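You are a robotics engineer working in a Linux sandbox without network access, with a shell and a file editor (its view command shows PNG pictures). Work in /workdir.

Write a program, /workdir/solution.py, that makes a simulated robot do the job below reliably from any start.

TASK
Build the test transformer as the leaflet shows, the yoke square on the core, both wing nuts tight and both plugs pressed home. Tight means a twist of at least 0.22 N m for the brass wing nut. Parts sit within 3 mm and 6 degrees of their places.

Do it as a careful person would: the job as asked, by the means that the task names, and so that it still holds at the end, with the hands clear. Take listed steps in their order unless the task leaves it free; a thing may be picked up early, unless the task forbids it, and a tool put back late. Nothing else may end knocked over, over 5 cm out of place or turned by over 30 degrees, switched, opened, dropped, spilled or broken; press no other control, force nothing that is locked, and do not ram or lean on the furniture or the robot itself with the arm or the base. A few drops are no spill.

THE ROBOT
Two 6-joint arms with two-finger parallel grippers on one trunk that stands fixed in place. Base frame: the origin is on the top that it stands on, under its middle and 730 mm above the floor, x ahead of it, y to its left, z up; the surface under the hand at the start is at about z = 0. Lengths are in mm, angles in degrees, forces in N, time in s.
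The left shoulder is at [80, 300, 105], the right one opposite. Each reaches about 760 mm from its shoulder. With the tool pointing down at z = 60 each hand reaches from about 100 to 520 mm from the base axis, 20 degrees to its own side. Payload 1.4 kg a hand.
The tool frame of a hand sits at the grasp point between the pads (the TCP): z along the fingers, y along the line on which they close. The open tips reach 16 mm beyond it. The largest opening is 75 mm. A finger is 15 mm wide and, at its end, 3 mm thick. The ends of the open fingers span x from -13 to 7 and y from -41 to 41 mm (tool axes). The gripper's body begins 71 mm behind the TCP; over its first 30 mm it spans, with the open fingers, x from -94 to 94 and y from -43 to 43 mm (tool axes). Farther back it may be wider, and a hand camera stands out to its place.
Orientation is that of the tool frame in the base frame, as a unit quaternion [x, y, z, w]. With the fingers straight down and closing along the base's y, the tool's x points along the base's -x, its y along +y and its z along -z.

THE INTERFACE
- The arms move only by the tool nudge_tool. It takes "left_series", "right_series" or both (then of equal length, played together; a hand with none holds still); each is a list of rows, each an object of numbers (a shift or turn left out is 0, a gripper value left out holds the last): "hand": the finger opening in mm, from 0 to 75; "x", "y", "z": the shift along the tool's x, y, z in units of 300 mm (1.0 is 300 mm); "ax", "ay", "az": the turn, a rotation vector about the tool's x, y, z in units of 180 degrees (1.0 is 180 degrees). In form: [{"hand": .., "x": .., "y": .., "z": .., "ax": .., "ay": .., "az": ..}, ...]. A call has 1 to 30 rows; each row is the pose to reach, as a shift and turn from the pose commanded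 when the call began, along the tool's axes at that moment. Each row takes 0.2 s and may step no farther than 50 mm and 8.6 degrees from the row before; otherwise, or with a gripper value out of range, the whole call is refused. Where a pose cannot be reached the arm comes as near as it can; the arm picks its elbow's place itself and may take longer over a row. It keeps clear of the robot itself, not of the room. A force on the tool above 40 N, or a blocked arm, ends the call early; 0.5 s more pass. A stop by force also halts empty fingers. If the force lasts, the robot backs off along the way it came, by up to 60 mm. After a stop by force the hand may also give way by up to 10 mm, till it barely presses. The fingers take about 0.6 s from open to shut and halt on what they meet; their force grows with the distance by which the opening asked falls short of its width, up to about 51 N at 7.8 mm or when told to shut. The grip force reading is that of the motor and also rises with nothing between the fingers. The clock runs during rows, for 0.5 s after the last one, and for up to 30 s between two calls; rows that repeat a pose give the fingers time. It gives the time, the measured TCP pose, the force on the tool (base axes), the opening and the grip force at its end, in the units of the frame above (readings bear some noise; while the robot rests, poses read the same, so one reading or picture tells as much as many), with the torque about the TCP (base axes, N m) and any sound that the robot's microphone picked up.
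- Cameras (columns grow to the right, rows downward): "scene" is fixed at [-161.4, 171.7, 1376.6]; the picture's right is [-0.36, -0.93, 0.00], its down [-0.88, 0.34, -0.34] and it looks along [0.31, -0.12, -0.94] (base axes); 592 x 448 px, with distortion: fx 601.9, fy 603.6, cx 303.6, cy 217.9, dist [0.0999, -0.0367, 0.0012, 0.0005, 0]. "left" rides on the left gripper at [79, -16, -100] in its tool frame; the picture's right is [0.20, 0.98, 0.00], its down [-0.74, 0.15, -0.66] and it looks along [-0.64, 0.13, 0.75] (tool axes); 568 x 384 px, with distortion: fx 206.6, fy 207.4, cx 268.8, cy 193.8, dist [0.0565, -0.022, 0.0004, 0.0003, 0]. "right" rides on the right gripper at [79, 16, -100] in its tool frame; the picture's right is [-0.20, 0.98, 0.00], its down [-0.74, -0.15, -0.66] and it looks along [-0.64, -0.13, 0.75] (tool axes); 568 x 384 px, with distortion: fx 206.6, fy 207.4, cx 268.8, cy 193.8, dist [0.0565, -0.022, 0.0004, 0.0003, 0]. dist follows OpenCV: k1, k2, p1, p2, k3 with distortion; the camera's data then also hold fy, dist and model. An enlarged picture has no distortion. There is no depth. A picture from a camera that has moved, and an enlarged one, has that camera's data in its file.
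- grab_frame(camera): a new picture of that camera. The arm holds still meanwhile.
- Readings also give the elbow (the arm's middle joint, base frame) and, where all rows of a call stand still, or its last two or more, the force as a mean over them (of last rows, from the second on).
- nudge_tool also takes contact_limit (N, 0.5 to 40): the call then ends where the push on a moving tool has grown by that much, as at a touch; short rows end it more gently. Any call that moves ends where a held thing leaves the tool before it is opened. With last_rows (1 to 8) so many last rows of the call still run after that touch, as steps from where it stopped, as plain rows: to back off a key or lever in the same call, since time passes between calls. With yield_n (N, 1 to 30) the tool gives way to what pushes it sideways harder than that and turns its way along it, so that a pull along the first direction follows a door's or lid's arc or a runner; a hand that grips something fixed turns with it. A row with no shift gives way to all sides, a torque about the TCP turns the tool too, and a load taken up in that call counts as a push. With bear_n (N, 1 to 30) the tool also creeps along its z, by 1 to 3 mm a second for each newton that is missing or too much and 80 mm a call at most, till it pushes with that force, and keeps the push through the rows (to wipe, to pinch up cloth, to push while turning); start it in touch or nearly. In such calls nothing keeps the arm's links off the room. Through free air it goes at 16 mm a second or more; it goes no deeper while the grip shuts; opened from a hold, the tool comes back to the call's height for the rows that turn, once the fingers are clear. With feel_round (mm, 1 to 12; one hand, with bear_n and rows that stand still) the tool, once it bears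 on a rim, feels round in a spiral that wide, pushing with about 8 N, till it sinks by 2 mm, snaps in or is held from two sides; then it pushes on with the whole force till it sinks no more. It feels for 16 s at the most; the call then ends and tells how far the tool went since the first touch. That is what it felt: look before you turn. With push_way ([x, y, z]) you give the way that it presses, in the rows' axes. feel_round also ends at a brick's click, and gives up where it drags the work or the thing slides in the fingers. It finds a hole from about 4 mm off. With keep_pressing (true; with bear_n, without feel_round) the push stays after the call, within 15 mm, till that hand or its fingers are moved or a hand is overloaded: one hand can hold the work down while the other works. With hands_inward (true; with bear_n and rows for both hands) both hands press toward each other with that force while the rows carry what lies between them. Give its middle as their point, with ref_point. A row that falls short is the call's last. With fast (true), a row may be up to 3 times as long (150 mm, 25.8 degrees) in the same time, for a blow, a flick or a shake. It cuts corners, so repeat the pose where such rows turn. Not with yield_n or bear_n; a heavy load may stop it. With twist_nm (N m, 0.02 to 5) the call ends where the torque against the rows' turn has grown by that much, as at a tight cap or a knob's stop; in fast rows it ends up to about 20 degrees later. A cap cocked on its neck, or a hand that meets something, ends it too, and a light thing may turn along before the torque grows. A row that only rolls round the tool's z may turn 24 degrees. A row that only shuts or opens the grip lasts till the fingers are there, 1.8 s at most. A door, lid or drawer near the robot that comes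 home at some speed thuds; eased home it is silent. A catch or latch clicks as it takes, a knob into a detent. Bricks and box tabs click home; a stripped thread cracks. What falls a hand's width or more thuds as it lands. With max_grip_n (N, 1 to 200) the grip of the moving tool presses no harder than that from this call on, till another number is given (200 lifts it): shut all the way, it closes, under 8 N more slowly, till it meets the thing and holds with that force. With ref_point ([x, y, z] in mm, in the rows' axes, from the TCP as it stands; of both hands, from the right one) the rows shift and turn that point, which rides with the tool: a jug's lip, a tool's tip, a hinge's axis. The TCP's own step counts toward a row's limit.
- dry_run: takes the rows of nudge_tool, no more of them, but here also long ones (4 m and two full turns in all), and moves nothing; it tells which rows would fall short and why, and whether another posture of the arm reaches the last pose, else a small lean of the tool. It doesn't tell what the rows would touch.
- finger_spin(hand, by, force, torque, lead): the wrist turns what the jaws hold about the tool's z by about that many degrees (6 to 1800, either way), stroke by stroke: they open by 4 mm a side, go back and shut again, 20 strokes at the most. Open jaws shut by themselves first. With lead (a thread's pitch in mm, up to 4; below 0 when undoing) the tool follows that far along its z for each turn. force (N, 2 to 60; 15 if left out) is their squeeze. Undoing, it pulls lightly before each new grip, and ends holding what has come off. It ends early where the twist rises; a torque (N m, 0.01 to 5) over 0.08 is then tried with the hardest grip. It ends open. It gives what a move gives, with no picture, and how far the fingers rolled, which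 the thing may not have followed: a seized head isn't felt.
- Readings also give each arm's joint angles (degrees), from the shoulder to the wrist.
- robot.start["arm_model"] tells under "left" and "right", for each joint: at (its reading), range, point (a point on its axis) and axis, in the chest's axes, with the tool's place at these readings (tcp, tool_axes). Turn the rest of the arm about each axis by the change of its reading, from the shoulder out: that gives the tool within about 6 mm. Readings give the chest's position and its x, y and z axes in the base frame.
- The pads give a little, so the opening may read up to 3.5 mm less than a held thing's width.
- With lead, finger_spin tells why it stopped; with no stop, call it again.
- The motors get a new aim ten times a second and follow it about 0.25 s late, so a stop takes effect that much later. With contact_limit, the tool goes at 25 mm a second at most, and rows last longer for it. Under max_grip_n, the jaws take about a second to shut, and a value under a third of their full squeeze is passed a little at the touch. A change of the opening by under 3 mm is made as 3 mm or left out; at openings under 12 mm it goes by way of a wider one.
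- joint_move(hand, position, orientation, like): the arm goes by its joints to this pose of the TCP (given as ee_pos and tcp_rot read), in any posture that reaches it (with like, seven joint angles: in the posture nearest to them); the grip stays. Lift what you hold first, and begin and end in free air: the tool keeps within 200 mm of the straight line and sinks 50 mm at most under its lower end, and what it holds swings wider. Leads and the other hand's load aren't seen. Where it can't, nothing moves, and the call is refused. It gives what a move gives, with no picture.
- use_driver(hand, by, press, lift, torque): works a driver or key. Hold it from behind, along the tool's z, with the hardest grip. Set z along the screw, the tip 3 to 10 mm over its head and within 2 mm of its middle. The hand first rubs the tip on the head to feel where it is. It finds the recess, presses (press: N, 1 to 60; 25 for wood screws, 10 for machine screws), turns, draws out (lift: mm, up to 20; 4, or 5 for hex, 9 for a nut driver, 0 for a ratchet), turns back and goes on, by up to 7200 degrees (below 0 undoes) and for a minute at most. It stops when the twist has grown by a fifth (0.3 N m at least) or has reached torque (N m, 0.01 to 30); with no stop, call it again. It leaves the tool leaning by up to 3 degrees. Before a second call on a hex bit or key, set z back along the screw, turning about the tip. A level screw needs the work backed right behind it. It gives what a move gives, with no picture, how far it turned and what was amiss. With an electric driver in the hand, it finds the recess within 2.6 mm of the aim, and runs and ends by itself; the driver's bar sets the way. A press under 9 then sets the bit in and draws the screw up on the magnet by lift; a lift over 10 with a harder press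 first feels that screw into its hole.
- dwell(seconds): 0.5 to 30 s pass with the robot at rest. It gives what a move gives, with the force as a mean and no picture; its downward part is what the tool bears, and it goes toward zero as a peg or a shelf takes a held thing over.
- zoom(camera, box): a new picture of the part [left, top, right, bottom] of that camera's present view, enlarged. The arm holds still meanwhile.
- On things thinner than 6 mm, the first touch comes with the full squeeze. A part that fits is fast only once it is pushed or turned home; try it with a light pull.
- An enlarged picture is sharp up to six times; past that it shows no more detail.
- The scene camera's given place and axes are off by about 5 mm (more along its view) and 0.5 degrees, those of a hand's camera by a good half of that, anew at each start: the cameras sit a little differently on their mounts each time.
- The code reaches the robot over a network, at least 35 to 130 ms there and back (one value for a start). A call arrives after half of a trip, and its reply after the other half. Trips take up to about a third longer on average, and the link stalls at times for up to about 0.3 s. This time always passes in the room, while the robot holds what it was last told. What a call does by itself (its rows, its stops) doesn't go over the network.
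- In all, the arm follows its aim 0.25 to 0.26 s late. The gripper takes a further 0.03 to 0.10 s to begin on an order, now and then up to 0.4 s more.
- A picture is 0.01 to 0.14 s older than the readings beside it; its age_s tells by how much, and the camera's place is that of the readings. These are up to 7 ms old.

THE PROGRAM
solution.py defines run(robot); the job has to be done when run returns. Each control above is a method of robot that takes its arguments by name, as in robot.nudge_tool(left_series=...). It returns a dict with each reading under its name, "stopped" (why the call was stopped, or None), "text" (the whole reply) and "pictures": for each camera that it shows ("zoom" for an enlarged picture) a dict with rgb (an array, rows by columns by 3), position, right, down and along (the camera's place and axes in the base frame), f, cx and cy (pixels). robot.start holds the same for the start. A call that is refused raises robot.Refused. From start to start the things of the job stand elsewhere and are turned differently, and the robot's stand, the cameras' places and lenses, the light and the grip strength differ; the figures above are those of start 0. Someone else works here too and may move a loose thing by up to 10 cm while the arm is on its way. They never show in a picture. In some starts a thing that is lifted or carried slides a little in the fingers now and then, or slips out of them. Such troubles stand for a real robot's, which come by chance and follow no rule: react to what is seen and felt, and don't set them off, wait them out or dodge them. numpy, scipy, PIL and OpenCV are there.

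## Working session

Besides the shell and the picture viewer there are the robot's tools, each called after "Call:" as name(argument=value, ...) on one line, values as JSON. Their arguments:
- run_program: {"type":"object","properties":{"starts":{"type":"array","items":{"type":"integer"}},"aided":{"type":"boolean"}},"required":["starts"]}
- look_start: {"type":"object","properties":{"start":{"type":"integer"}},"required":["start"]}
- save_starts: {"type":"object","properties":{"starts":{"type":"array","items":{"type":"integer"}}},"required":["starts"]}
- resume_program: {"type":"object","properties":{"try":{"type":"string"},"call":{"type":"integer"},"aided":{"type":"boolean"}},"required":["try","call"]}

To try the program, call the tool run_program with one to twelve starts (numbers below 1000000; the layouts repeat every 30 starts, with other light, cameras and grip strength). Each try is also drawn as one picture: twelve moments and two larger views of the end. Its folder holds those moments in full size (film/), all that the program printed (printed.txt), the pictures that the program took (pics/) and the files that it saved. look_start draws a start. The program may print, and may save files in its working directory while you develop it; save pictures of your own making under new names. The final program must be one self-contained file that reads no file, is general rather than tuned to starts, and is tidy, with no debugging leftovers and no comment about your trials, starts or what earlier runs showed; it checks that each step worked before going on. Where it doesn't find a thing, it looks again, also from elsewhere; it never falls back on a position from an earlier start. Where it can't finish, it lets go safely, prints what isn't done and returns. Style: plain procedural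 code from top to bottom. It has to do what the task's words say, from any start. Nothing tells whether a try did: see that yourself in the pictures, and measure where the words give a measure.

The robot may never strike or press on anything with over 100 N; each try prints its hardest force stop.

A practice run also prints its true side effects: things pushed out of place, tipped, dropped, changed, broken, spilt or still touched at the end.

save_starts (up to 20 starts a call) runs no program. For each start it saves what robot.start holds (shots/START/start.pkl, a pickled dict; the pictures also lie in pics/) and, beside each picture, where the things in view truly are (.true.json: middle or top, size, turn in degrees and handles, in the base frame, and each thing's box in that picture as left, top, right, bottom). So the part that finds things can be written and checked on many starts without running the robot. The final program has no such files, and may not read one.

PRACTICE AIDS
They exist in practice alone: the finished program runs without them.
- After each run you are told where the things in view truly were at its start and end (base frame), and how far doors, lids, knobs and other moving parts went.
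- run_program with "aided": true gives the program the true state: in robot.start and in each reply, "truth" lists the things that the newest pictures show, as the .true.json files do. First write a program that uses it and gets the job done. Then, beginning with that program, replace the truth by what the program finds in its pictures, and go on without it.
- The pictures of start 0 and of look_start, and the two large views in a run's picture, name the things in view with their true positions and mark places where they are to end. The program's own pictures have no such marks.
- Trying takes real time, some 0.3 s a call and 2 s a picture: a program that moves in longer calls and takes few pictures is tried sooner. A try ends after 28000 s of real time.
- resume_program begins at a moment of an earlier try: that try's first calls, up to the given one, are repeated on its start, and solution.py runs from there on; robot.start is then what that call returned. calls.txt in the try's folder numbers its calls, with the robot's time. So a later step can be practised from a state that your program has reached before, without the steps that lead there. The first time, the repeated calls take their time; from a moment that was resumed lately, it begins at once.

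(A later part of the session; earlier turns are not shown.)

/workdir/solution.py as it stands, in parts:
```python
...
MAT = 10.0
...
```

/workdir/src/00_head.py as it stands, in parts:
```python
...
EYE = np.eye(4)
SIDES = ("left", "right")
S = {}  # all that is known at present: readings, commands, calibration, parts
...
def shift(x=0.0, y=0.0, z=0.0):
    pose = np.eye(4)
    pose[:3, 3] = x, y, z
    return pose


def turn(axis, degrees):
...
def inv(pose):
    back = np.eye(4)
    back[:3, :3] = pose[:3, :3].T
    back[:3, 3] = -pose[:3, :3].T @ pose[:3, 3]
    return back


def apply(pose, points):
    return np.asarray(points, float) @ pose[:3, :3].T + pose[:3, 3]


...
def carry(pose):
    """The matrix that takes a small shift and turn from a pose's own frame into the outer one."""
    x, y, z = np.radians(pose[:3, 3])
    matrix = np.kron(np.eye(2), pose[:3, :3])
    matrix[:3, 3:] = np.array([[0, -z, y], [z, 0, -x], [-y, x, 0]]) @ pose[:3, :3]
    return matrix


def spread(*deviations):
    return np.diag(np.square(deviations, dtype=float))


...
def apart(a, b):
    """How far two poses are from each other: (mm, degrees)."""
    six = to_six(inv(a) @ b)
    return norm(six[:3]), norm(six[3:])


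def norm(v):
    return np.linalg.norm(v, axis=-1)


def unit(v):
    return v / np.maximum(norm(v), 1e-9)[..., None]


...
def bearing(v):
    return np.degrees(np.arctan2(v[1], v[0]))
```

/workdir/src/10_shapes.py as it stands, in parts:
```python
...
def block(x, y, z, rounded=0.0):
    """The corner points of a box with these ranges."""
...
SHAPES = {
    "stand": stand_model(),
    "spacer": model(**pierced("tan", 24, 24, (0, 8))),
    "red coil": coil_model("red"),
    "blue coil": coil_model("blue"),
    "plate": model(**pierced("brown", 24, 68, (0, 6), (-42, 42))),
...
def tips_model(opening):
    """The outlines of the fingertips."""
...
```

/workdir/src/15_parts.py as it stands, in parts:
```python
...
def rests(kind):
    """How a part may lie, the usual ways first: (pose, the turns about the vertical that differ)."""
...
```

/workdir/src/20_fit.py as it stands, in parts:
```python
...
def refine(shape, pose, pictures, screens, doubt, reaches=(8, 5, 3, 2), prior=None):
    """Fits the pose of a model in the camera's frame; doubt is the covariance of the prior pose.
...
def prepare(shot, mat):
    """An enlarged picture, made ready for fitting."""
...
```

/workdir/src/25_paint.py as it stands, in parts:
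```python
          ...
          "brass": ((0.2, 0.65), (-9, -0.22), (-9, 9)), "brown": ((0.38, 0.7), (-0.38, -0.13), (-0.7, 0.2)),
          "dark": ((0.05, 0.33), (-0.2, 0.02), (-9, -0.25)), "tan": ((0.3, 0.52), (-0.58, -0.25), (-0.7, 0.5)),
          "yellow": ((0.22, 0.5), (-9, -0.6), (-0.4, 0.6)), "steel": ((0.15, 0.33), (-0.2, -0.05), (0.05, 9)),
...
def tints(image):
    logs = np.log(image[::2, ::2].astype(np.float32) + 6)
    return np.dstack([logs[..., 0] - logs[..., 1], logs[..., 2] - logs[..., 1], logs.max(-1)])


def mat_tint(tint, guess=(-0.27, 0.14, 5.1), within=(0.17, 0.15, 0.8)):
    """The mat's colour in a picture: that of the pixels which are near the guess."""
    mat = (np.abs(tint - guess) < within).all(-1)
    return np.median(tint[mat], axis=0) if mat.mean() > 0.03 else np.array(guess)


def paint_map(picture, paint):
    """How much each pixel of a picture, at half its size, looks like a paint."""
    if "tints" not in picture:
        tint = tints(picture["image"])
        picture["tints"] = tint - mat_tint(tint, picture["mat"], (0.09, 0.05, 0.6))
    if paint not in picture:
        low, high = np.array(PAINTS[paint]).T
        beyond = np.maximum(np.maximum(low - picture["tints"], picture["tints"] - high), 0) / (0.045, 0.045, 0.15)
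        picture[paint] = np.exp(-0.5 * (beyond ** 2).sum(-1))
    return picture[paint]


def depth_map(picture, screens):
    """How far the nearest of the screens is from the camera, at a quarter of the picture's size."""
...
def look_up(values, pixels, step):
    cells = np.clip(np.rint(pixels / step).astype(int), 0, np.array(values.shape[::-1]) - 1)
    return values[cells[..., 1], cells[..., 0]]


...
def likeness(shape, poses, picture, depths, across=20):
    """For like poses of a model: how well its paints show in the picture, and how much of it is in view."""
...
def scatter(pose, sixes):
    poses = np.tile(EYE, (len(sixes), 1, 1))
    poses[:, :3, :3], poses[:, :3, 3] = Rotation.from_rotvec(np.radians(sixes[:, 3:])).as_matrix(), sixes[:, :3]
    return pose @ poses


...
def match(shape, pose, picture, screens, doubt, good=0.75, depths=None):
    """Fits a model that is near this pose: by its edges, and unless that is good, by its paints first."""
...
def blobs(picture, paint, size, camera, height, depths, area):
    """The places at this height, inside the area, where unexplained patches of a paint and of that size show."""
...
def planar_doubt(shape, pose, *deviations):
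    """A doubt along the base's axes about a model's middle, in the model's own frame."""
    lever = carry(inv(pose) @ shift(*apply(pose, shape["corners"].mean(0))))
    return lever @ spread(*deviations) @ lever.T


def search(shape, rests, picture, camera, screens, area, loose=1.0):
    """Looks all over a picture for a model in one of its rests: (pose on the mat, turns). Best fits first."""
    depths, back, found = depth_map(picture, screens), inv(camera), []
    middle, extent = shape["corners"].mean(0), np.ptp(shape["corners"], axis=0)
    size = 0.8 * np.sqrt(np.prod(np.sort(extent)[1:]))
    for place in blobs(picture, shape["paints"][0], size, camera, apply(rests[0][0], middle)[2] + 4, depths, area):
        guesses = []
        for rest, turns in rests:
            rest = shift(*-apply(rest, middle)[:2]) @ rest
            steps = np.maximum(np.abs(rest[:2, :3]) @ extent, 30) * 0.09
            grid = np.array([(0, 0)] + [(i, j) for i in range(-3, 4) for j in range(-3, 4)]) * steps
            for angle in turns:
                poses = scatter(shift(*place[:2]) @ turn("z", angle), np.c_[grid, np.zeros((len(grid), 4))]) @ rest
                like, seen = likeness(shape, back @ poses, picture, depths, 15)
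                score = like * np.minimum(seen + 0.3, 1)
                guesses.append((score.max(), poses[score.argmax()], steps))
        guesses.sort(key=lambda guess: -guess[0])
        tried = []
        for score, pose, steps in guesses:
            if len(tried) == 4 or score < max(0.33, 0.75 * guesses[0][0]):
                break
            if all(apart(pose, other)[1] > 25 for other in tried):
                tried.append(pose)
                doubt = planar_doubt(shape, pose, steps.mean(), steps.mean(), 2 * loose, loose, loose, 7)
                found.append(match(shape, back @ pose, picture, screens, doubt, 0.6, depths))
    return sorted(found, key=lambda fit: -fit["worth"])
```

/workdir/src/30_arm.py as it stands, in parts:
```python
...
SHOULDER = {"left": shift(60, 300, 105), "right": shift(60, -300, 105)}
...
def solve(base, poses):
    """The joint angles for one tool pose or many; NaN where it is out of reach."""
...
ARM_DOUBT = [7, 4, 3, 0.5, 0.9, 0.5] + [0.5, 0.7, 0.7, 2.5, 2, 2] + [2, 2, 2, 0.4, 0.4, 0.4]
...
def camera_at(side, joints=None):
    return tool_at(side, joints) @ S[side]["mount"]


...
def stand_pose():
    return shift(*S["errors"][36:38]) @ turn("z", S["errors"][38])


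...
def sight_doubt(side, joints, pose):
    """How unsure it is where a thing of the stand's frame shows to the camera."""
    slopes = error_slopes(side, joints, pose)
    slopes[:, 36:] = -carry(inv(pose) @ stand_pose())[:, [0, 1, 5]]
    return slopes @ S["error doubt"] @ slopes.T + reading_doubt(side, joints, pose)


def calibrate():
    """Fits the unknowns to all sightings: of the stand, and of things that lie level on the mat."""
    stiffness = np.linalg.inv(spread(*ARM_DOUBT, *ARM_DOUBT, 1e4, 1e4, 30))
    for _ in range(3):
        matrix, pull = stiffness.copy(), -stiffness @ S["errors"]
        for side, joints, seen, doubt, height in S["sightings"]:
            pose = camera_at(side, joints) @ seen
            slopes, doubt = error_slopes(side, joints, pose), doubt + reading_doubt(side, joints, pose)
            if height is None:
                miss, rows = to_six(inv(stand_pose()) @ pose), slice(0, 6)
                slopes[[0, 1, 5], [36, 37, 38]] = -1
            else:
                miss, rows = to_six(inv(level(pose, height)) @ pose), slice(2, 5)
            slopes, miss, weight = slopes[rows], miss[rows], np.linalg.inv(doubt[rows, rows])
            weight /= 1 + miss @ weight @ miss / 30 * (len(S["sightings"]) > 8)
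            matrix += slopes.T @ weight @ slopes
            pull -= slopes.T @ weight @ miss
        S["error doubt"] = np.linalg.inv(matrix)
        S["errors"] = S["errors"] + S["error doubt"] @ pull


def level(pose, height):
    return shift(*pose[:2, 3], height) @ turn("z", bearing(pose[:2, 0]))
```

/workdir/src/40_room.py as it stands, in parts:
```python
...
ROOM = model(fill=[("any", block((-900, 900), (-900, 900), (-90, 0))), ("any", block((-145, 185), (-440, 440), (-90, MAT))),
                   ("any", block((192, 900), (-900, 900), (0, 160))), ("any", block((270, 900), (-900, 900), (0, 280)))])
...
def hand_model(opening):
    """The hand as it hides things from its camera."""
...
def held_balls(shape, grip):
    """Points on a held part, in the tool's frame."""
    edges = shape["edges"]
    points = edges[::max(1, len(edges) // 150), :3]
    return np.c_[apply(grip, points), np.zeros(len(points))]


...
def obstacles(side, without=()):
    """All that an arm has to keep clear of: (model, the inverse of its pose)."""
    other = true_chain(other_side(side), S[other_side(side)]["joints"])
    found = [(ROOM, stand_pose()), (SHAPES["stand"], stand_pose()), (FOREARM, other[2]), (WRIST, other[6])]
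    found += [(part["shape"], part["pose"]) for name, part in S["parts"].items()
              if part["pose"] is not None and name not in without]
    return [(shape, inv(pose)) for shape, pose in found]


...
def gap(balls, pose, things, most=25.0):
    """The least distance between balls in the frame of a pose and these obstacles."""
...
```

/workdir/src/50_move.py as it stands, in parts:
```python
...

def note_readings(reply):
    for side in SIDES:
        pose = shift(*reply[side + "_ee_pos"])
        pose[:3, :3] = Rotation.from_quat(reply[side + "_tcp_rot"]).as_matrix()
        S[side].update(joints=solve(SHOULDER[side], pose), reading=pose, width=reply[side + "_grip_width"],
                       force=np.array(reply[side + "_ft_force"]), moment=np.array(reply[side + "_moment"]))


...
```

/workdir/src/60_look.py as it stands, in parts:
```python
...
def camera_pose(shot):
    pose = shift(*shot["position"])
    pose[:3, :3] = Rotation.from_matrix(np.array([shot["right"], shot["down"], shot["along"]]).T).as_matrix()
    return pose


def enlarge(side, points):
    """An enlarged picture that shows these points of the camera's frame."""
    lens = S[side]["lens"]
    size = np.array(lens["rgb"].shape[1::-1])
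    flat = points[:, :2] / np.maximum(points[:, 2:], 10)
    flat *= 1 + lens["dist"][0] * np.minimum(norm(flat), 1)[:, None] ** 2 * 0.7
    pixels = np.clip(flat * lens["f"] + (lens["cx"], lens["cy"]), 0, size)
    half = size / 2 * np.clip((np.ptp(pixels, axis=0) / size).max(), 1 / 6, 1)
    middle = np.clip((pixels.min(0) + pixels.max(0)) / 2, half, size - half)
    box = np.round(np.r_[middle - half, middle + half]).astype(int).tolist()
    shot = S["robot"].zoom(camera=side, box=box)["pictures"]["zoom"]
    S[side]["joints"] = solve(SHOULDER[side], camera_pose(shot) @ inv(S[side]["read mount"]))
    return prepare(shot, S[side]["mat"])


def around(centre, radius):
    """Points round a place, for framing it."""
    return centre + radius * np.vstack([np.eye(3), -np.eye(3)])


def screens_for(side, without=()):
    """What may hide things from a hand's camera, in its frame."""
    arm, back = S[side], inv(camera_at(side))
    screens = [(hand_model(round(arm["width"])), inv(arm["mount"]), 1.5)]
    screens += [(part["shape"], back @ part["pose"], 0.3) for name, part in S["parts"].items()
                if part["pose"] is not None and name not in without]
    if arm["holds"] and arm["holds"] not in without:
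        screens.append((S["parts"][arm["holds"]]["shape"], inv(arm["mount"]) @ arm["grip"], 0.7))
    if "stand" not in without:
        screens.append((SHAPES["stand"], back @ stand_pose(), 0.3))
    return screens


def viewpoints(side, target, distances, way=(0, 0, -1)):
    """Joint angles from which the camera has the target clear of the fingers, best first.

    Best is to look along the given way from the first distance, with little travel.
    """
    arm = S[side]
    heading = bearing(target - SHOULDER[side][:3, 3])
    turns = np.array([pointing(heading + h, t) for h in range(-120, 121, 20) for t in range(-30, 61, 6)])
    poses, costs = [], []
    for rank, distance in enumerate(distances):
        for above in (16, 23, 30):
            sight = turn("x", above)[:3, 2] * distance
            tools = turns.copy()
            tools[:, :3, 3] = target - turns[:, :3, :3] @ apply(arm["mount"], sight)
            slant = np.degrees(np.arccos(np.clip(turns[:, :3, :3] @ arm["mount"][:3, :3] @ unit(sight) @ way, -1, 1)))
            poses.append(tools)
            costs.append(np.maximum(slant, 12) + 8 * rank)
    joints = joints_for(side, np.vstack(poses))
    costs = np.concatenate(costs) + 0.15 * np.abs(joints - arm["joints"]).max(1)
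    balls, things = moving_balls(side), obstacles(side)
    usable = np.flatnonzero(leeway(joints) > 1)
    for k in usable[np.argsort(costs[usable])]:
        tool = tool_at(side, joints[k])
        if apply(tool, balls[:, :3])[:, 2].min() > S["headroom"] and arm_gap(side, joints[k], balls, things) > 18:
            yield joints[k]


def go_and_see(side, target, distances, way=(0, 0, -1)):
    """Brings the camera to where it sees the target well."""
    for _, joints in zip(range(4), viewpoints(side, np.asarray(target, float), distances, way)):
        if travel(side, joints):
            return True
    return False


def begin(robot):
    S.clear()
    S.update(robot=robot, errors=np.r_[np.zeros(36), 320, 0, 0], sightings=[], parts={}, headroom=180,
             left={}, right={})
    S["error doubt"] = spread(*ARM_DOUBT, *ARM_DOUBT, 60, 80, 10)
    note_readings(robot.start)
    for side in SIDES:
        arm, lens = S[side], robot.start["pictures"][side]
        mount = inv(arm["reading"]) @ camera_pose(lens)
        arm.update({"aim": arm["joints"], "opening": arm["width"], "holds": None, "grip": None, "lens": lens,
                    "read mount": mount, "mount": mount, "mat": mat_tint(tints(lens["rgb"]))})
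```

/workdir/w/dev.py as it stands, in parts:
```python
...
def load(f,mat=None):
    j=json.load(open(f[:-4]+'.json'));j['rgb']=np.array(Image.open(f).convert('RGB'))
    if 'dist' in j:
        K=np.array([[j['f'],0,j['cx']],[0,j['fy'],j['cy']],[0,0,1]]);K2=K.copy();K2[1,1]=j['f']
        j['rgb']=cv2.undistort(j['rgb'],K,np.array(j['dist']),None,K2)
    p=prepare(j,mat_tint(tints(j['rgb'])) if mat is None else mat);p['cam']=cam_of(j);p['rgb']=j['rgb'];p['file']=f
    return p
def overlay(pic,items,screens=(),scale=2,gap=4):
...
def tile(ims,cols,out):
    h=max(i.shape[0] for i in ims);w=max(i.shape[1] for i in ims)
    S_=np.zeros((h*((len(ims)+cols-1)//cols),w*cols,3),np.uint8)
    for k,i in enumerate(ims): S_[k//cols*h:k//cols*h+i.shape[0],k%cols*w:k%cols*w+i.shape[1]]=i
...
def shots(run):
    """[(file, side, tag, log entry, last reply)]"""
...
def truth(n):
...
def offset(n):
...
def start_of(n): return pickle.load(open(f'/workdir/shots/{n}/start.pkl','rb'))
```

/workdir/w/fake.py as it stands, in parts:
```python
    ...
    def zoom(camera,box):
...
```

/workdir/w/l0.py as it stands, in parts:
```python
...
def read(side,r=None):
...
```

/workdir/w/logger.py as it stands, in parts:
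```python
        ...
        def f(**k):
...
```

View /workdir/w/a.png

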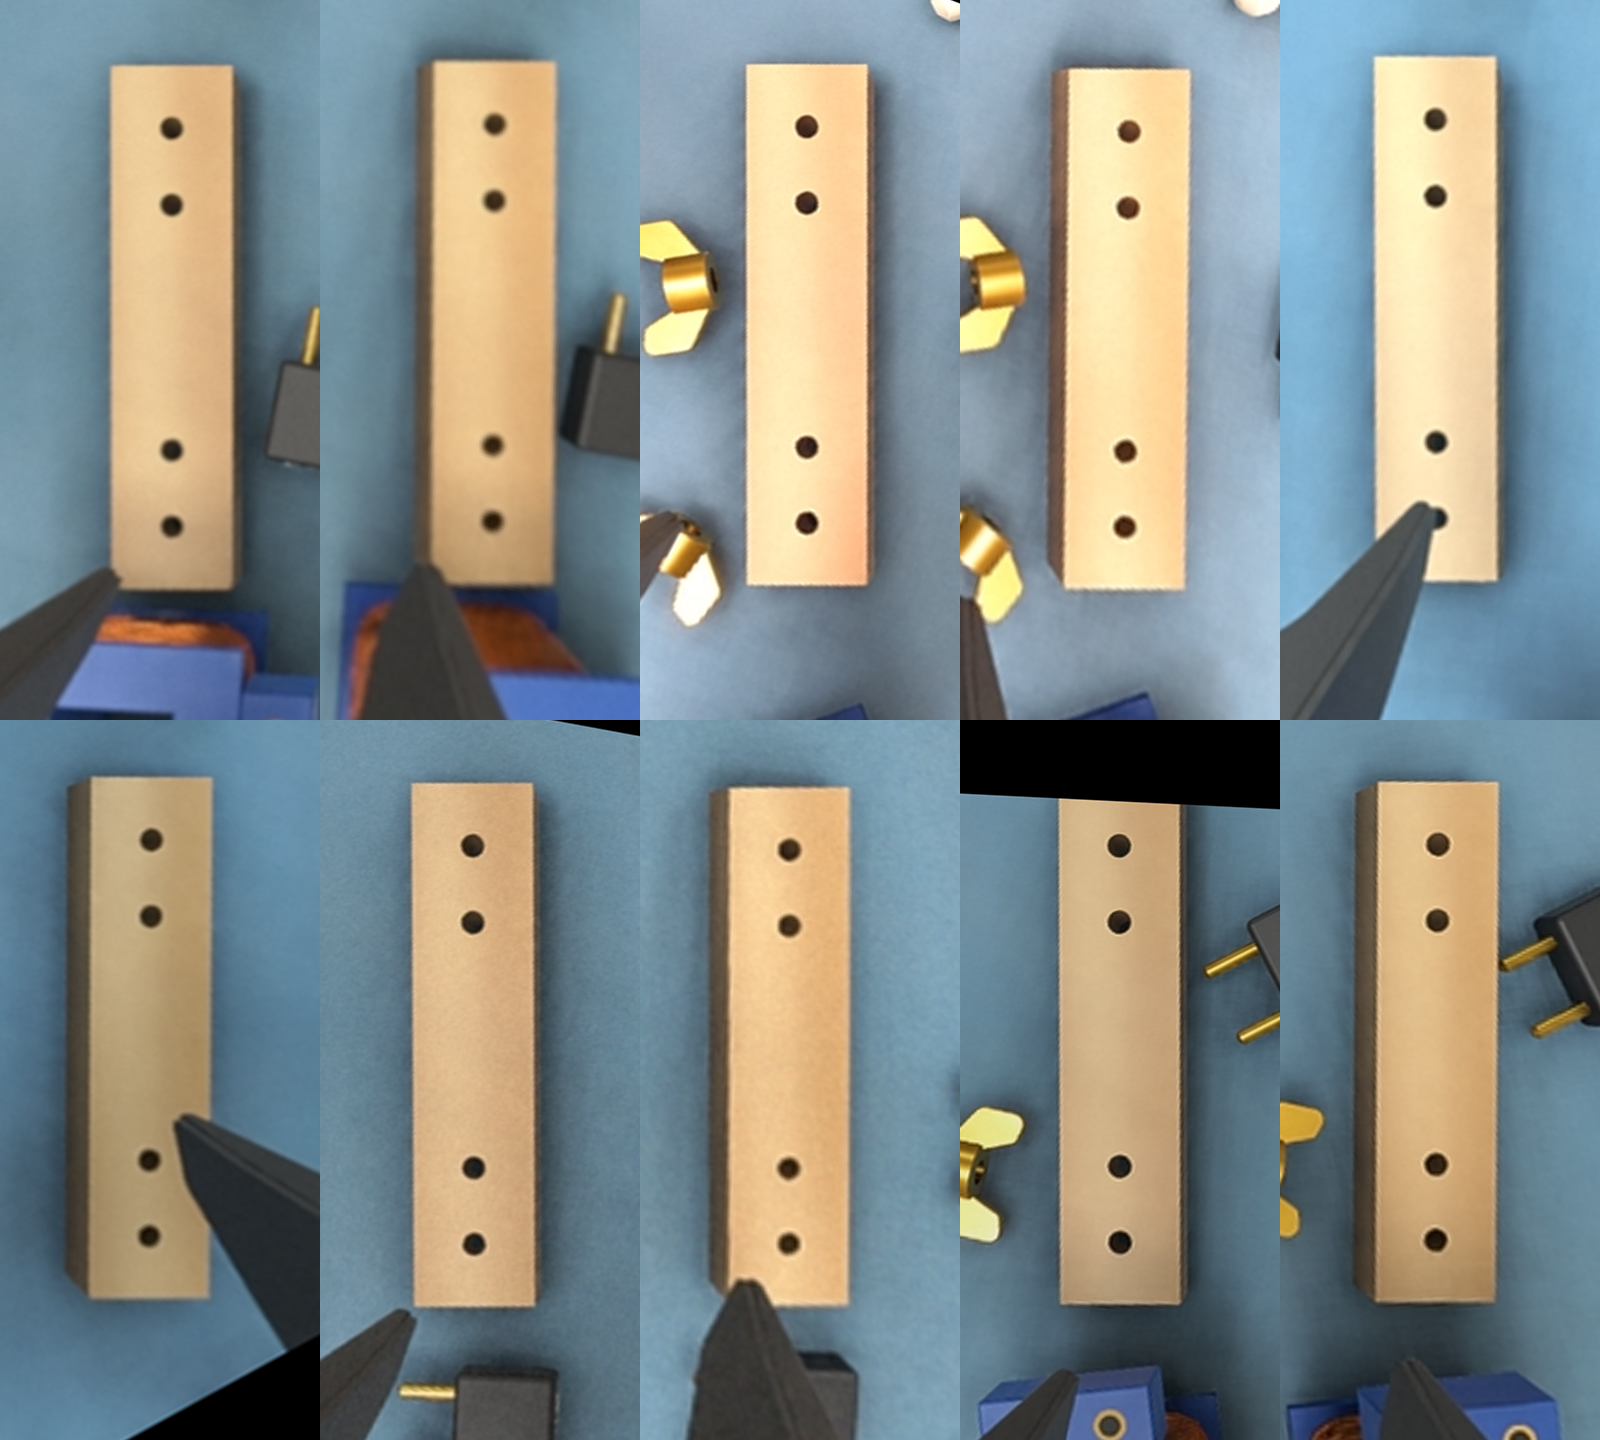

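```bash
cd /workdir && sed -i 's/np.array(values.shape\[::-1\]) - 1)/np.array(values.shape[1::-1]) - 1)/' src/25_paint.py && rm w/a.png && python3 w/t6.py
```

```text
{(1, 'left'): [-0.20999999344348907, 0.11999999731779099, 5.110000133514404], (1, 'right'): [-0.23999999463558197, 0.10999999940395355, 5.079999923706055], (2, 'left'): [-0.18000000715255737, 0.10000000149011612, 5.050000190734863], (2, 'right'): [-0.15000000596046448, 0.10999999940395355, 5.179999828338623], (3, 'left'): [-0.25, 0.14000000059604645, 4.960000038146973], (3, 'right'): [-0.33000001311302185, 0.17000000178813934, 5.090000152587891], (4, 'left'): [-0.23999999463558197, 0.11999999731779099, 4.940000057220459], (4, 'right'): [-0.25, 0.11999999731779099, 4.980000019073486]}
```

View /workdir/w/a.png

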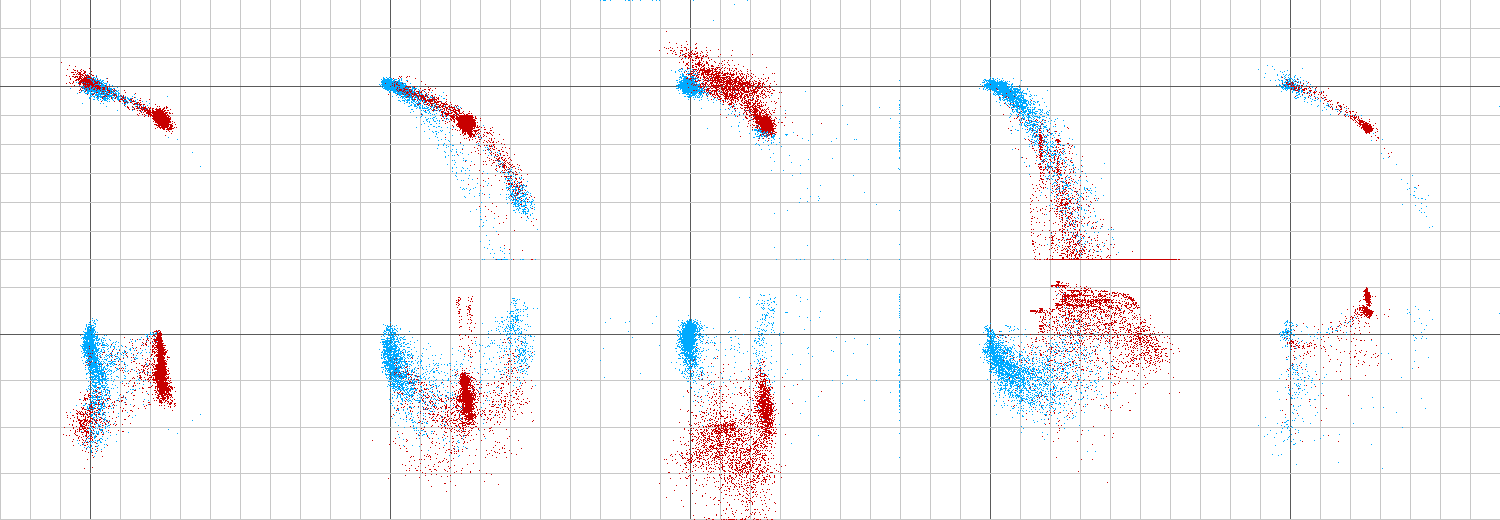

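```bash
cd /workdir && python3 - <<'E'
s=open('src/25_paint.py').read()
s=s.replace('''"dark": ((0.05, 0.33), (-0.2, 0.02), (-9, -0.25))''','''"dark": ((0.18, 0.33), (-0.18, 0.02), (-9, -0.15))''')
s=s.replace('''        picture[paint] = np.exp(-0.5 * (beyond ** 2).sum(-1))
''','''        deep_shade = np.clip(-0.6 - picture["tints"][..., 2], 0, 0.6) * (paint == "dark")
        picture[paint] = np.maximum(np.exp(-0.5 * (beyond ** 2).sum(-1)), deep_shade)
''')
s=s[:s.index('def search(')]+'''def guesses(shape, ways, picture, camera, depths, area):
    """Where a model may lie in a picture, going by its paints: (score, pose, how far off it may be)."""
    middle, extent, back = shape["corners"].mean(0), np.ptp(shape["corners"], axis=0), inv(camera)
    size = 0.8 * np.sqrt(np.prod(np.sort(extent)[1:]))
    for place in blobs(picture, shape["paints"][0], size, camera, apply(ways[0][0], middle)[2] + 4, depths, area):
        for rest, turns in ways:
            rest = shift(*-apply(rest, middle)[:2]) @ rest
            steps = np.maximum(np.abs(rest[:2, :3]) @ extent, 30) * 0.09
            grid = np.array([(0, 0)] + [(i, j) for i in range(-3, 4) for j in range(-3, 4)]) * steps
            for angle in turns:
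                poses = scatter(shift(*place[:2]) @ turn("z", angle), np.c_[grid, np.zeros((len(grid), 4))]) @ rest
                like, seen = likeness(shape, back @ poses, picture, depths, 15)
                corners = shape["corners"] @ poses[:, :2, :3].transpose(0, 2, 1) + poses[:, None, :2, 3]
                score = like * np.minimum(seen + 0.15, 1) * ((corners > area[0]) & (corners < area[1])).all((1, 2))
                yield score.max(), poses[score.argmax()], steps.mean()


'''
open('src/25_paint.py','w').write(s)

s=open('src/60_look.py').read()
old=s[s.index('def screens_for'):s.index('def viewpoints')]
new='''def camera_of(picture):
    return camera_at(picture["side"], picture["joints"])


def screens_for(picture, without=()):
    """What may hide things in a hand camera's picture, in its frame."""
    arm, back = S[picture["side"]], inv(camera_of(picture))
    screens = [(hand_model(round(picture["width"])), inv(arm["mount"]), 1.5)]
    screens += [(part["shape"], back @ part["pose"], 0.3) for name, part in S["parts"].items()
                if part["pose"] is not None and name not in without]
    if arm["holds"] and arm["holds"] not in without:
        screens.append((S["parts"][arm["holds"]]["shape"], inv(arm["mount"]) @ arm["grip"], 0.7))
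    return screens


'''
s=s.replace(old,new)
s=s.replace('''    return prepare(shot, S[side]["mat"])''','''    return dict(prepare(shot, S[side]["mat"]), side=side, joints=S[side]["joints"], width=S[side]["width"])''')
s=s[:s.index('def begin(robot)')]
open('src/60_look.py','w').write(s)

s=open('src/40_room.py').read()
s=s.replace("(ROOM, stand_pose()), (SHAPES[\"stand\"], stand_pose()), ","(ROOM, stand_pose()), ")
open('src/40_room.py','w').write(s)
s=open('src/30_arm.py').read()
s=s.replace('''        S["errors"] = S["errors"] + S["error doubt"] @ pull
''','''        S["errors"] = S["errors"] + S["error doubt"] @ pull
    for part in S["parts"].values():
        if part["seat"] is not None:
            part["pose"] = stand_pose() @ part["seat"]
''')
open('src/30_arm.py','w').write(s)
E
cat > src/65_find.py <<'E'
# ---------------------------------------------------------------- finding the stand and the parts

# All things on the board, the large ones first, since they are then ruled out in the search for the small.
KINDS = {"stand": "stand", "red coil": "red coil", "blue coil": "blue coil", "plate": "plate", "bar": "bar",
         "plate rack": "plate rack", "bar rack": "bar rack", "yoke": "yoke", "holder": "holder",
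         "first spacer": "spacer", "second spacer": "spacer", "lamp plug": "lamp plug",
         "bridging plug": "bridging plug", "first nut": "nut", "second nut": "nut"}
SMALL = ("nut", "lamp plug", "bridging plug")
PARKED = {"left": np.array([35, -15, -5, 85, 0, 0.0]), "right": np.array([-35, -15, -5, 85, 0, 0.0])}


def begin(robot):
    S.clear()
    S.update(robot=robot, errors=np.zeros(39), sightings=[], headroom=180, left={}, right={})
    S["parts"] = {name: {"kind": kind, "shape": SHAPES[kind], "pose": None, "seat": None} for name, kind in KINDS.items()}
    note_readings(robot.start)
    for side in SIDES:
        arm, lens = S[side], robot.start["pictures"][side]
        mount = inv(arm["reading"]) @ camera_pose(lens)
        arm.update({"aim": arm["joints"], "opening": arm["width"], "holds": None, "grip": None, "lens": lens,
                    "read mount": mount, "mount": mount, "mat": mat_tint(tints(lens["rgb"]))})


def spot_stand():
    """Finds the stand roughly with the scene camera."""
    lens, shape = S["robot"].start["pictures"]["scene"], SHAPES["stand"]
    area = np.array([(150, -290), (520, 290)])
    points = apply(inv(camera_pose(lens)), block(*area.T, (0, 0)))
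    for _ in range(3):
        shot = S["robot"].zoom(camera="scene", box=box_around(lens, points))["pictures"]["zoom"]
        picture, camera = prepare(shot, mat_tint(tints(shot["rgb"]))), camera_pose(shot)
        depths = depth_map(picture, [])
        found = sorted(guesses(shape, [(EYE, range(-30, 31, 10))], picture, camera, depths, area), key=lambda g: -g[0])
        fits = [match(shape, inv(camera) @ pose, picture, [], planar_doubt(shape, pose, step, step, 15, 1, 1, 5), 0.6, depths)
                for _, pose, step in found[:4]]
        best = max(fits, key=lambda fit: fit["worth"], default=None)
        if best and best["worth"] > 0.4:
            pose = camera @ best["pose"]
            S["errors"][36:] = *pose[:2, 3], bearing(pose[:2, 0])
            S["error doubt"] = spread(*ARM_DOUBT, *ARM_DOUBT, 14, 14, 2)
            S["parts"]["stand"].update(seat=EYE, pose=stand_pose())
            return True
    return False


def find_fingertips(side):
    """Corrects the camera's place on the hand by the open fingertips."""
    arm = S[side]
    back, half = inv(arm["read mount"]), arm["width"] / 2
    pictures = [enlarge(side, apply(back, block((-10, 8), (y - 5, y + 5), (0, 20)))) for y in (-half, half)]
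    doubt = carry(arm["read mount"]) @ spread(2, 2, 3, 0.1, 0.1, 0.1) @ carry(arm["read mount"]).T
    fits = [refine(tips_model(arm["width"]), shift(*step) @ back, pictures, [], doubt, (36, 24, 16, 10, 6, 4, 3), back)
            for step in around(np.zeros(3), 2.0)]
    best = max(fits, key=lambda fit: fit["met"])
    if best["met"] > 0.6:
        arm["mount"] = inv(best["pose"])
    return best["met"] > 0.6


def see_stand(side, about=(0, 0, 70), radius=130):
    """Looks at the stand from where the hand is. Gives the tool's true pose, and calibrates by it."""
    picture = enlarge(side, around(apply(inv(camera_at(side)) @ stand_pose(), about), radius))
    doubt = 2 * sight_doubt(side, picture["joints"], stand_pose())
    fit = match(SHAPES["stand"], inv(camera_of(picture)) @ stand_pose(), picture, screens_for(picture, ["stand"]), doubt, 0.7)
    note("stand", fit)
    if fit["met"] < 0.58 or fit["count"] < 40:
        return None
    S["sightings"].append((side, picture["joints"], fit["pose"], np.linalg.inv(fit["information"] + 1e-3 * np.eye(6)), None))
    calibrate()
    return stand_pose() @ inv(fit["pose"]) @ inv(S[side]["mount"])


def calibrate_arm(side):
    """Shows the stand to a hand's camera from several sides."""
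    inward, tips, count = (-1 if side == "left" else 1), False, 0
    for way in ((7, 0, -7), (4, 4 * inward, -8), (0, 7 * inward, -7), (6, 3 * inward, -6), (2, 0, -9)):
        if (count < 3 or not tips) and go_and_see(side, apply(stand_pose(), (-10, 0, 60)), (260, 230, 200), unit(np.array(way))):
            tips = tips or find_fingertips(side)
            count += see_stand(side, (-10, 0, 60), 150) is not None
    return tips and count >= 2


def board_area(margin=0.0):
    return stand_pose()[:2, 3] + np.array([(-150 - margin, -445 - margin), (185, 445 + margin)])


def overlaps(name, pose):
    """Whether a part at this pose would lie deep inside a thing that is known."""
    others = [(part["shape"], inv(part["pose"])) for other, part in S["parts"].items()
              if part["pose"] is not None and other != name and (other != "holder" or "plug" not in name)]
    return gap(held_balls(S["parts"][name]["shape"], EYE), pose, others) < -4.5


def search(name, pictures, usual=True):
    """Looks for a part all over these pictures, and notes where it lies if it is there."""
    part, found, tried, fits = S["parts"][name], [], [], []
    shape, small = part["shape"], part["kind"] in SMALL
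    ways = rests(part["kind"])[:1 + small + (part["kind"] == "nut")] if usual else rests(part["kind"])
    part["pose"] = None
    for picture in pictures:
        screens = screens_for(picture)
        view = picture, screens, depth_map(picture, screens)
        found += [(*guess, view) for guess in guesses(shape, ways, picture, camera_of(picture), view[2], board_area(55 * small))]
    found.sort(key=lambda guess: -guess[0])
    for score, pose, step, (picture, screens, depths) in found:
        if len(tried) == 10 or score < max(0.35, 0.7 * found[0][0]):
            break
        if not any(seen is picture and apart(pose, other)[0] < 15 and apart(pose, other)[1] < 25 for seen, other in tried):
            tried.append((picture, pose))
            doubt = planar_doubt(shape, pose, step, step, 3, 1 + 5 * small, 1 + 5 * small, 7)
            fit = match(shape, inv(camera_of(picture)) @ pose, picture, screens, doubt, 0.6, depths)
            if not overlaps(name, camera_of(picture) @ fit["pose"]):
                fits.append((fit["worth"] * min(1, fit["seen"] + 0.15), fit, picture))
    worth, fit, picture = max(fits, key=lambda entry: entry[0], default=(0, None, None))
    note("search " + name, fit)
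    if worth > 0.56:
        note_pose(name, fit, picture)
    return part["pose"] is not None


def note_pose(name, fit, picture):
    """Notes where a part was seen. One that lies level on the mat or its rack also calibrates the arm."""
    part, pose = S["parts"][name], camera_of(picture) @ fit["pose"]
    for rest, _ in rests(part["kind"])[:1] * (part["kind"] not in SMALL and fit["worth"] > 0.75 and fit["seen"] > 0.7):
        height, tilt = pose[2, 3] - rest[2, 3], np.degrees(np.arccos(min(pose[2, 2], 1)))
        if abs(height) < 5 and tilt < 3:
            doubt = np.linalg.inv(fit["information"] + 1e-3 * np.eye(6)) + spread(0, 0, 0.5, 0.2, 0.2, 0)
            S["sightings"].append((picture["side"], picture["joints"], fit["pose"], doubt, rest[2, 3]))
            calibrate()
    part["pose"] = pose = camera_of(picture) @ fit["pose"]
    if name + " rack" in S["parts"] and S["parts"][name + " rack"]["pose"] is None and abs(pose[2, 3] - MAT - 12) < 5:
        S["parts"][name + " rack"]["pose"] = level(pose, MAT)


def survey(side, places, distances=(290, 250, 215)):
    """Pictures of these places on the board, given from the stand."""
    pictures = []
    for x, y in places:
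        target = apply(stand_pose(), (x, y, MAT))
        if go_and_see(side, target, distances):
            pictures.append(enlarge(side, apply(inv(camera_at(side)), target + block((-100, 100), (-125, 125), (0, 0)))))
    return pictures


def note(what, fit):
    if fit is not None: print("%6.1f %s met %.2f like %.2f seen %.2f n %d" % (S.get("time", 0), what, fit["met"], fit["like"], fit["seen"], fit["count"]))


E
python3 - <<'E'
s=open('/workdir/src/60_look.py').read()
old=s[s.index('def enlarge'):s.index('    S[side]["joints"] = solve')]
new='''def box_around(lens, points):
    """The part of a camera's view that shows these points of its frame."""
    size = np.array(lens["rgb"].shape[1::-1])
    flat = points[:, :2] / np.maximum(points[:, 2:], 10)
    flat *= 1 + lens["dist"][0] * np.minimum(norm(flat), 1)[:, None] ** 2 * 0.7
    pixels = np.clip(flat * lens["f"] + (lens["cx"], lens["cy"]), 0, size)
    half = size / 2 * np.clip((np.ptp(pixels, axis=0) / size).max(), 1 / 6, 1)
    middle = np.clip((pixels.min(0) + pixels.max(0)) / 2, half, size - half)
    return np.round(np.r_[middle - half, middle + half]).astype(int).tolist()


def enlarge(side, points):
    """An enlarged picture of a hand's camera that shows these points of its frame."""
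    shot = S["robot"].zoom(camera=side, box=box_around(S[side]["lens"], points))["pictures"]["zoom"]
'''
s=s.replace(old,new);open('/workdir/src/60_look.py','w').write(s)
s=open('/workdir/src/50_move.py').read()
s=s.replace('''def note_readings(reply):
''','''def note_readings(reply):
    S["time"] = reply["time"]
''');open('/workdir/src/50_move.py','w').write(s)
E
cat > w/t5.py <<'E'
import sys; sys.path.insert(0,'/workdir/w')
import dev
from dev import *
import types,time
KIND={'fibre spacer':'spacer','red coil':'red coil','blue coil':'blue coil','insulating plate':'plate','iron yoke':'yoke','clamp bar':'bar','brass wing nut':'nut','bridging plug':'bridging plug','lamp plug':'lamp plug'}
last={}
dev.note=lambda w,f:last.update(f=f)
def pic(z):
    side=z[1];p=load(z[0],S[side]['mat']);p.update(side=side,joints=solve(SHOULDER[side],p['cam']@inv(S[side]['read mount'])),width=z[4][side+'_grip_width'] if z[4] else 75);return p
def calib(n):
    st=start_of(n);begin(types.SimpleNamespace(start=st));S['errors'][36:38]=offset(n)+(345,0);S['error doubt']=spread(*ARM_DOUBT,*ARM_DOUBT,10,10,2);S['parts']['stand'].update(seat=EYE,pose=stand_pose())
    Z=shots(f'runs/008_start{n}')
    for side in SIDES:
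        zs=[z for z in Z if z[2]=='stand' and z[1]==side]
        Q=[z for z in Z if z[2]=='fingers' and z[1]==side][1:]+[zs[1],zs[0],zs[2]]
        dev.enlarge=lambda side,pts:pic(Q.pop(0))
        if not find_fingertips(side): print('no tips',n,side)
        for k in range(3): see_stand(side)
    return Z
if __name__=='__main__':
  for n in map(int,sys.argv[1:]):
    Z=calib(n);t0=time.time();line=''
    P=[pic(z) for z in Z if z[2]=='survey']
    for name,kind in KINDS.items():
        if name=='stand' or 'rack' in name: continue
        ok=search(name,P);f=last['f'];W=stand_pose()@shift(*-(offset(n)+(345,0)))
        if f is None: line+=' %s:NONE'%name;continue
        e=-1
        if ok:
            c=apply(inv(W)@S['parts'][name]['pose'],SHAPES[kind]['corners'].mean(0))
            ts=[t['centre'] for t in truth(n) if KIND.get(t['name'])==kind] if kind!='holder' else [[*(offset(n)+(370,-335)),18]]
            e=min(norm(c-t) for t in ts)
        line+=' %s%s %.2f'%('' if ok and e<7 else '!',name[:3] if kind not in('nut','spacer') else kind[:3],f['worth'])+('' if f['seen']>.85 else '/%.1f'%f['seen'])+'(%.0f)'%e
    print(n,'%.0fs'%(time.time()-t0),line,flush=True)
E
python3 w/t5.py 1 2 3 4 10 13 & python3 w/t5.py 6 7 12 24 17 20; wait
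```

```text
Traceback (most recent call last):
  File "/workdir/w/t5.py", line 26, in <module>
    ok=search(name,P);f=last['f'];W=stand_pose()@shift(*-(offset(n)+(345,0)))
  File "/workdir/src/65_find.py", line 117, in search
    note_pose(name, fit, picture)
    ~~~~~~~~~^^^^^^^^^^^^^^^^^^^^
  File "/workdir/src/65_find.py", line 124, in note_pose
    for rest, _ in rests(part["kind"])[:1] * (part["kind"] not in SMALL and fit["worth"] > 0.75 and fit["seen"] > 0.7):
                   ~~~~~~~~~~~~~~~~~~~~~~~~^~~~~~~~~~~~~~~~~~~~~~~~~~~~~~~~~~~~~~~~~~~~~~~~~~~~~~~~~~~~~~~~~~~~~~~~~~~
TypeError: can't multiply sequence by non-int of type 'numpy.bool'
Traceback (most recent call last):
  File "/workdir/w/t5.py", line 26, in <module>
    ok=search(name,P);f=last['f'];W=stand_pose()@shift(*-(offset(n)+(345,0)))
  File "/workdir/src/65_find.py", line 117, in search
    note_pose(name, fit, picture)
    ~~~~~~~~~^^^^^^^^^^^^^^^^^^^^
  File "/workdir/src/65_find.py", line 124, in note_pose
    for rest, _ in rests(part["kind"])[:1] * (part["kind"] not in SMALL and fit["worth"] > 0.75 and fit["seen"] > 0.7):
                   ~~~~~~~~~~~~~~~~~~~~~~~~^~~~~~~~~~~~~~~~~~~~~~~~~~~~~~~~~~~~~~~~~~~~~~~~~~~~~~~~~~~~~~~~~~~~~~~~~~~
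TypeError: can't multiply sequence by non-int of type 'numpy.bool'
```

```bash
cd /workdir && python3 - <<'E'
s=open('src/65_find.py').read()
old=s[s.index('    for rest, _ in rests(part["kind"])[:1] *'):s.index('    part["pose"] = pose = camera_of')]
new='''    height = rests(part["kind"])[0][0][2, 3]
    sure = part["kind"] not in SMALL and fit["worth"] > 0.75 and fit["seen"] > 0.7
    if sure and abs(pose[2, 3] - height) < 5 and apart(pose, level(pose, height))[1] < 3:
        doubt = np.linalg.inv(fit["information"] + 1e-3 * np.eye(6)) + spread(0, 0, 0.5, 0.2, 0.2, 0)
        S["sightings"].append((picture["side"], picture["joints"], fit["pose"], doubt, height))
        calibrate()
'''
s=s.replace(old,new);open('src/65_find.py','w').write(s)
E
python3 w/t5.py 1 2 3 4 10 13 & python3 w/t5.py 6 7 12 24 17 20; wait
```

```text
6 23s  red 0.87(1) blu 0.84(3) pla 0.94(2) !bar 0.86(10) yok 0.99(3) hol 0.99(3) spa 0.99(2) spa 0.96(2) lam 0.71(5) bri 0.95(5) nut 0.90(3) nut 0.69(5)
1 23s  red 0.86(2) blu 0.81(2) pla 0.95(4) bar 0.99(4) yok 0.98(3) hol 1.00(3) spa 0.98(2) spa 0.98(2) lam 0.76(5) bri 0.80(4) nut 0.96(4) nut 0.72(3)
7 20s  red 0.82(3) blu 0.78(2) pla 0.89(5) !bar 0.84(14) yok 0.99(4) hol 0.94(3) spa 1.00(2) spa 1.00(3) lam 0.77/0.8(6) bri 0.94(5) nut 0.75(3) nut 0.71(3)
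2 23s  red 0.87(2) blu 0.83(3) pla 0.91(3) bar 0.99/0.8(3) yok 0.99(3) hol 0.89(3) spa 0.99(3) spa 0.86(3) !lam 0.41/0.7(-1) bri 0.76(3) nut 0.81(3) nut 0.58(4)
12 22s  red 0.88(3) blu 0.83(6) pla 0.98(3) bar 1.00/0.8(6) yok 0.99(5) hol 1.00(1) spa 0.98(5) spa 0.89(3) lam 0.64(5) !bri 0.94(13) nut 0.92(5) nut 0.88(4)
3 21s  red 0.84(3) blu 0.95(3) pla 0.88(4) bar 0.69(5) yok 1.00(4) hol 0.99(5) spa 0.93(2) spa 0.93(1) !lam 0.79/0.7(9) bri 1.00(3) nut 0.94(2) !nut 0.75(56)
no tips 24 right
24 23s  red 0.87(1) !blu 0.82(10) pla 0.88(4) !bar 0.84(18) yok 0.97(2) hol 0.92(6) spa 0.99(2) !spa 0.98(9) !lam 0.81(10) !bri 0.57(162) !nut 0.90(10) !nut 0.83(9)
4 22s  red 0.84(3) blu 0.93(3) pla 0.94(4) bar 0.89(5) yok 0.99(3) hol 1.00(3) spa 1.00(4) spa 0.90(2) lam 0.89(2) bri 0.81(4) nut 0.92(4) nut 0.87(4)
10 24s  red 0.88(2) blu 0.88/0.7(4) pla 0.89(5) !bar 0.82(21) yok 0.99(4) hol 0.99(3) spa 1.00/0.8(2) spa 0.84(4) lam 0.97/0.8(4) bri 0.81(4) nut 0.72(5) nut 0.93(5)
13 23s  red 0.87/0.8(5) blu 0.91(3) pla 0.97(6) !bar 0.84/0.7(20) yok 0.96(5) hol 1.00(5) spa 0.89(3) spa 1.00/0.5(3) lam 0.91(4) bri 0.83(5) nut 0.79(5) nut 0.73(1)Traceback (most recent call last):
  File "/workdir/w/t5.py", line 32, in <module>
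    e=min(norm(c-t) for t in ts)
ValueError: min() iterable argument is empty
```

```bash
cd /workdir && cat > w/t7.py <<'E'
import sys; sys.path.insert(0,'/workdir/w')
from t5 import *
ims=[]
for n in (1,2,3,4,6,7,10,12,13,17,20,24):
    st=start_of(n);begin(types.SimpleNamespace(start=st));Z=shots(f'runs/008_start{n}');line=''
    for side in SIDES:
        P=[pic(z) for z in Z if z[2]=='fingers' and z[1]==side][1:];arm=S[side];back=inv(arm['read mount'])
        doubt = carry(arm["read mount"]) @ spread(2, 2, 3, 0.1, 0.1, 0.1) @ carry(arm["read mount"]).T
        fits = [refine(tips_model(arm["width"]), shift(*step) @ back, P, [], doubt, (36, 24, 16, 10, 6, 4, 3), back) for step in around(np.zeros(3), 2.0)]
        b=max(fits,key=lambda f:f['met']);line+=' | %d good %.2f %s'%(sum(f['met']>.75 for f in fits),b['met'],(b['pose']@inv(back))[:3,3].round(1))
        if n==24 and side=='right': ims+=[overlay(p,[(tips_model(75),b['pose']),(tips_model(75),back)],scale=1) for p in P]
    print(n,line)
tile(ims,2,'w/a.png')
E
python3 w/t7.py
```

```text
1  | 6 good 0.93 [ 0.3  0.1 -1.4] | 6 good 0.82 [-0.5  0.5  1.7]
2  | 6 good 0.95 [-1.4 -0.3 -0.2] | 6 good 0.93 [-1.  -0.6 -3.4]
3  | 3 good 0.94 [-1.1 -1.8 -3. ] | 4 good 0.90 [-0.3  3.2  1.2]
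4  | 6 good 0.91 [ 1.5 -0.9  0.9] | 6 good 0.85 [2.1 0.5 0.9]
6  | 3 good 0.94 [-2.2 -1.1 -0.2] | 6 good 0.84 [-0.6 -2.3  1.3]
7  | 5 good 0.96 [ 1.2 -1.1  1.4] | 5 good 0.89 [ 1.  -0.9 -3.8]
10  | 6 good 0.93 [1.  1.  0.1] | 4 good 0.88 [-1.2 -2.2 -4.9]
12  | 5 good 0.93 [ 1.7 -1.4  5.9] | 5 good 0.92 [-2.2  1.2 -5.3]
13  | 5 good 0.90 [-1.3 -0.1  0.8] | 6 good 0.91 [0.8 0.5 5.8]
17  | 1 good 0.94 [ 0.6  0.7 11.7] | 6 good 0.85 [0.6 1.4 1. ]
20  | 4 good 0.94 [ 2.9  2.  -3.6] | 6 good 0.94 [ 0.9  0.  -0.7]
24  | 5 good 0.91 [-0.9 -2.  -0.5] | 0 good 0.47 [ 3.2 -0.4  8.3]
```

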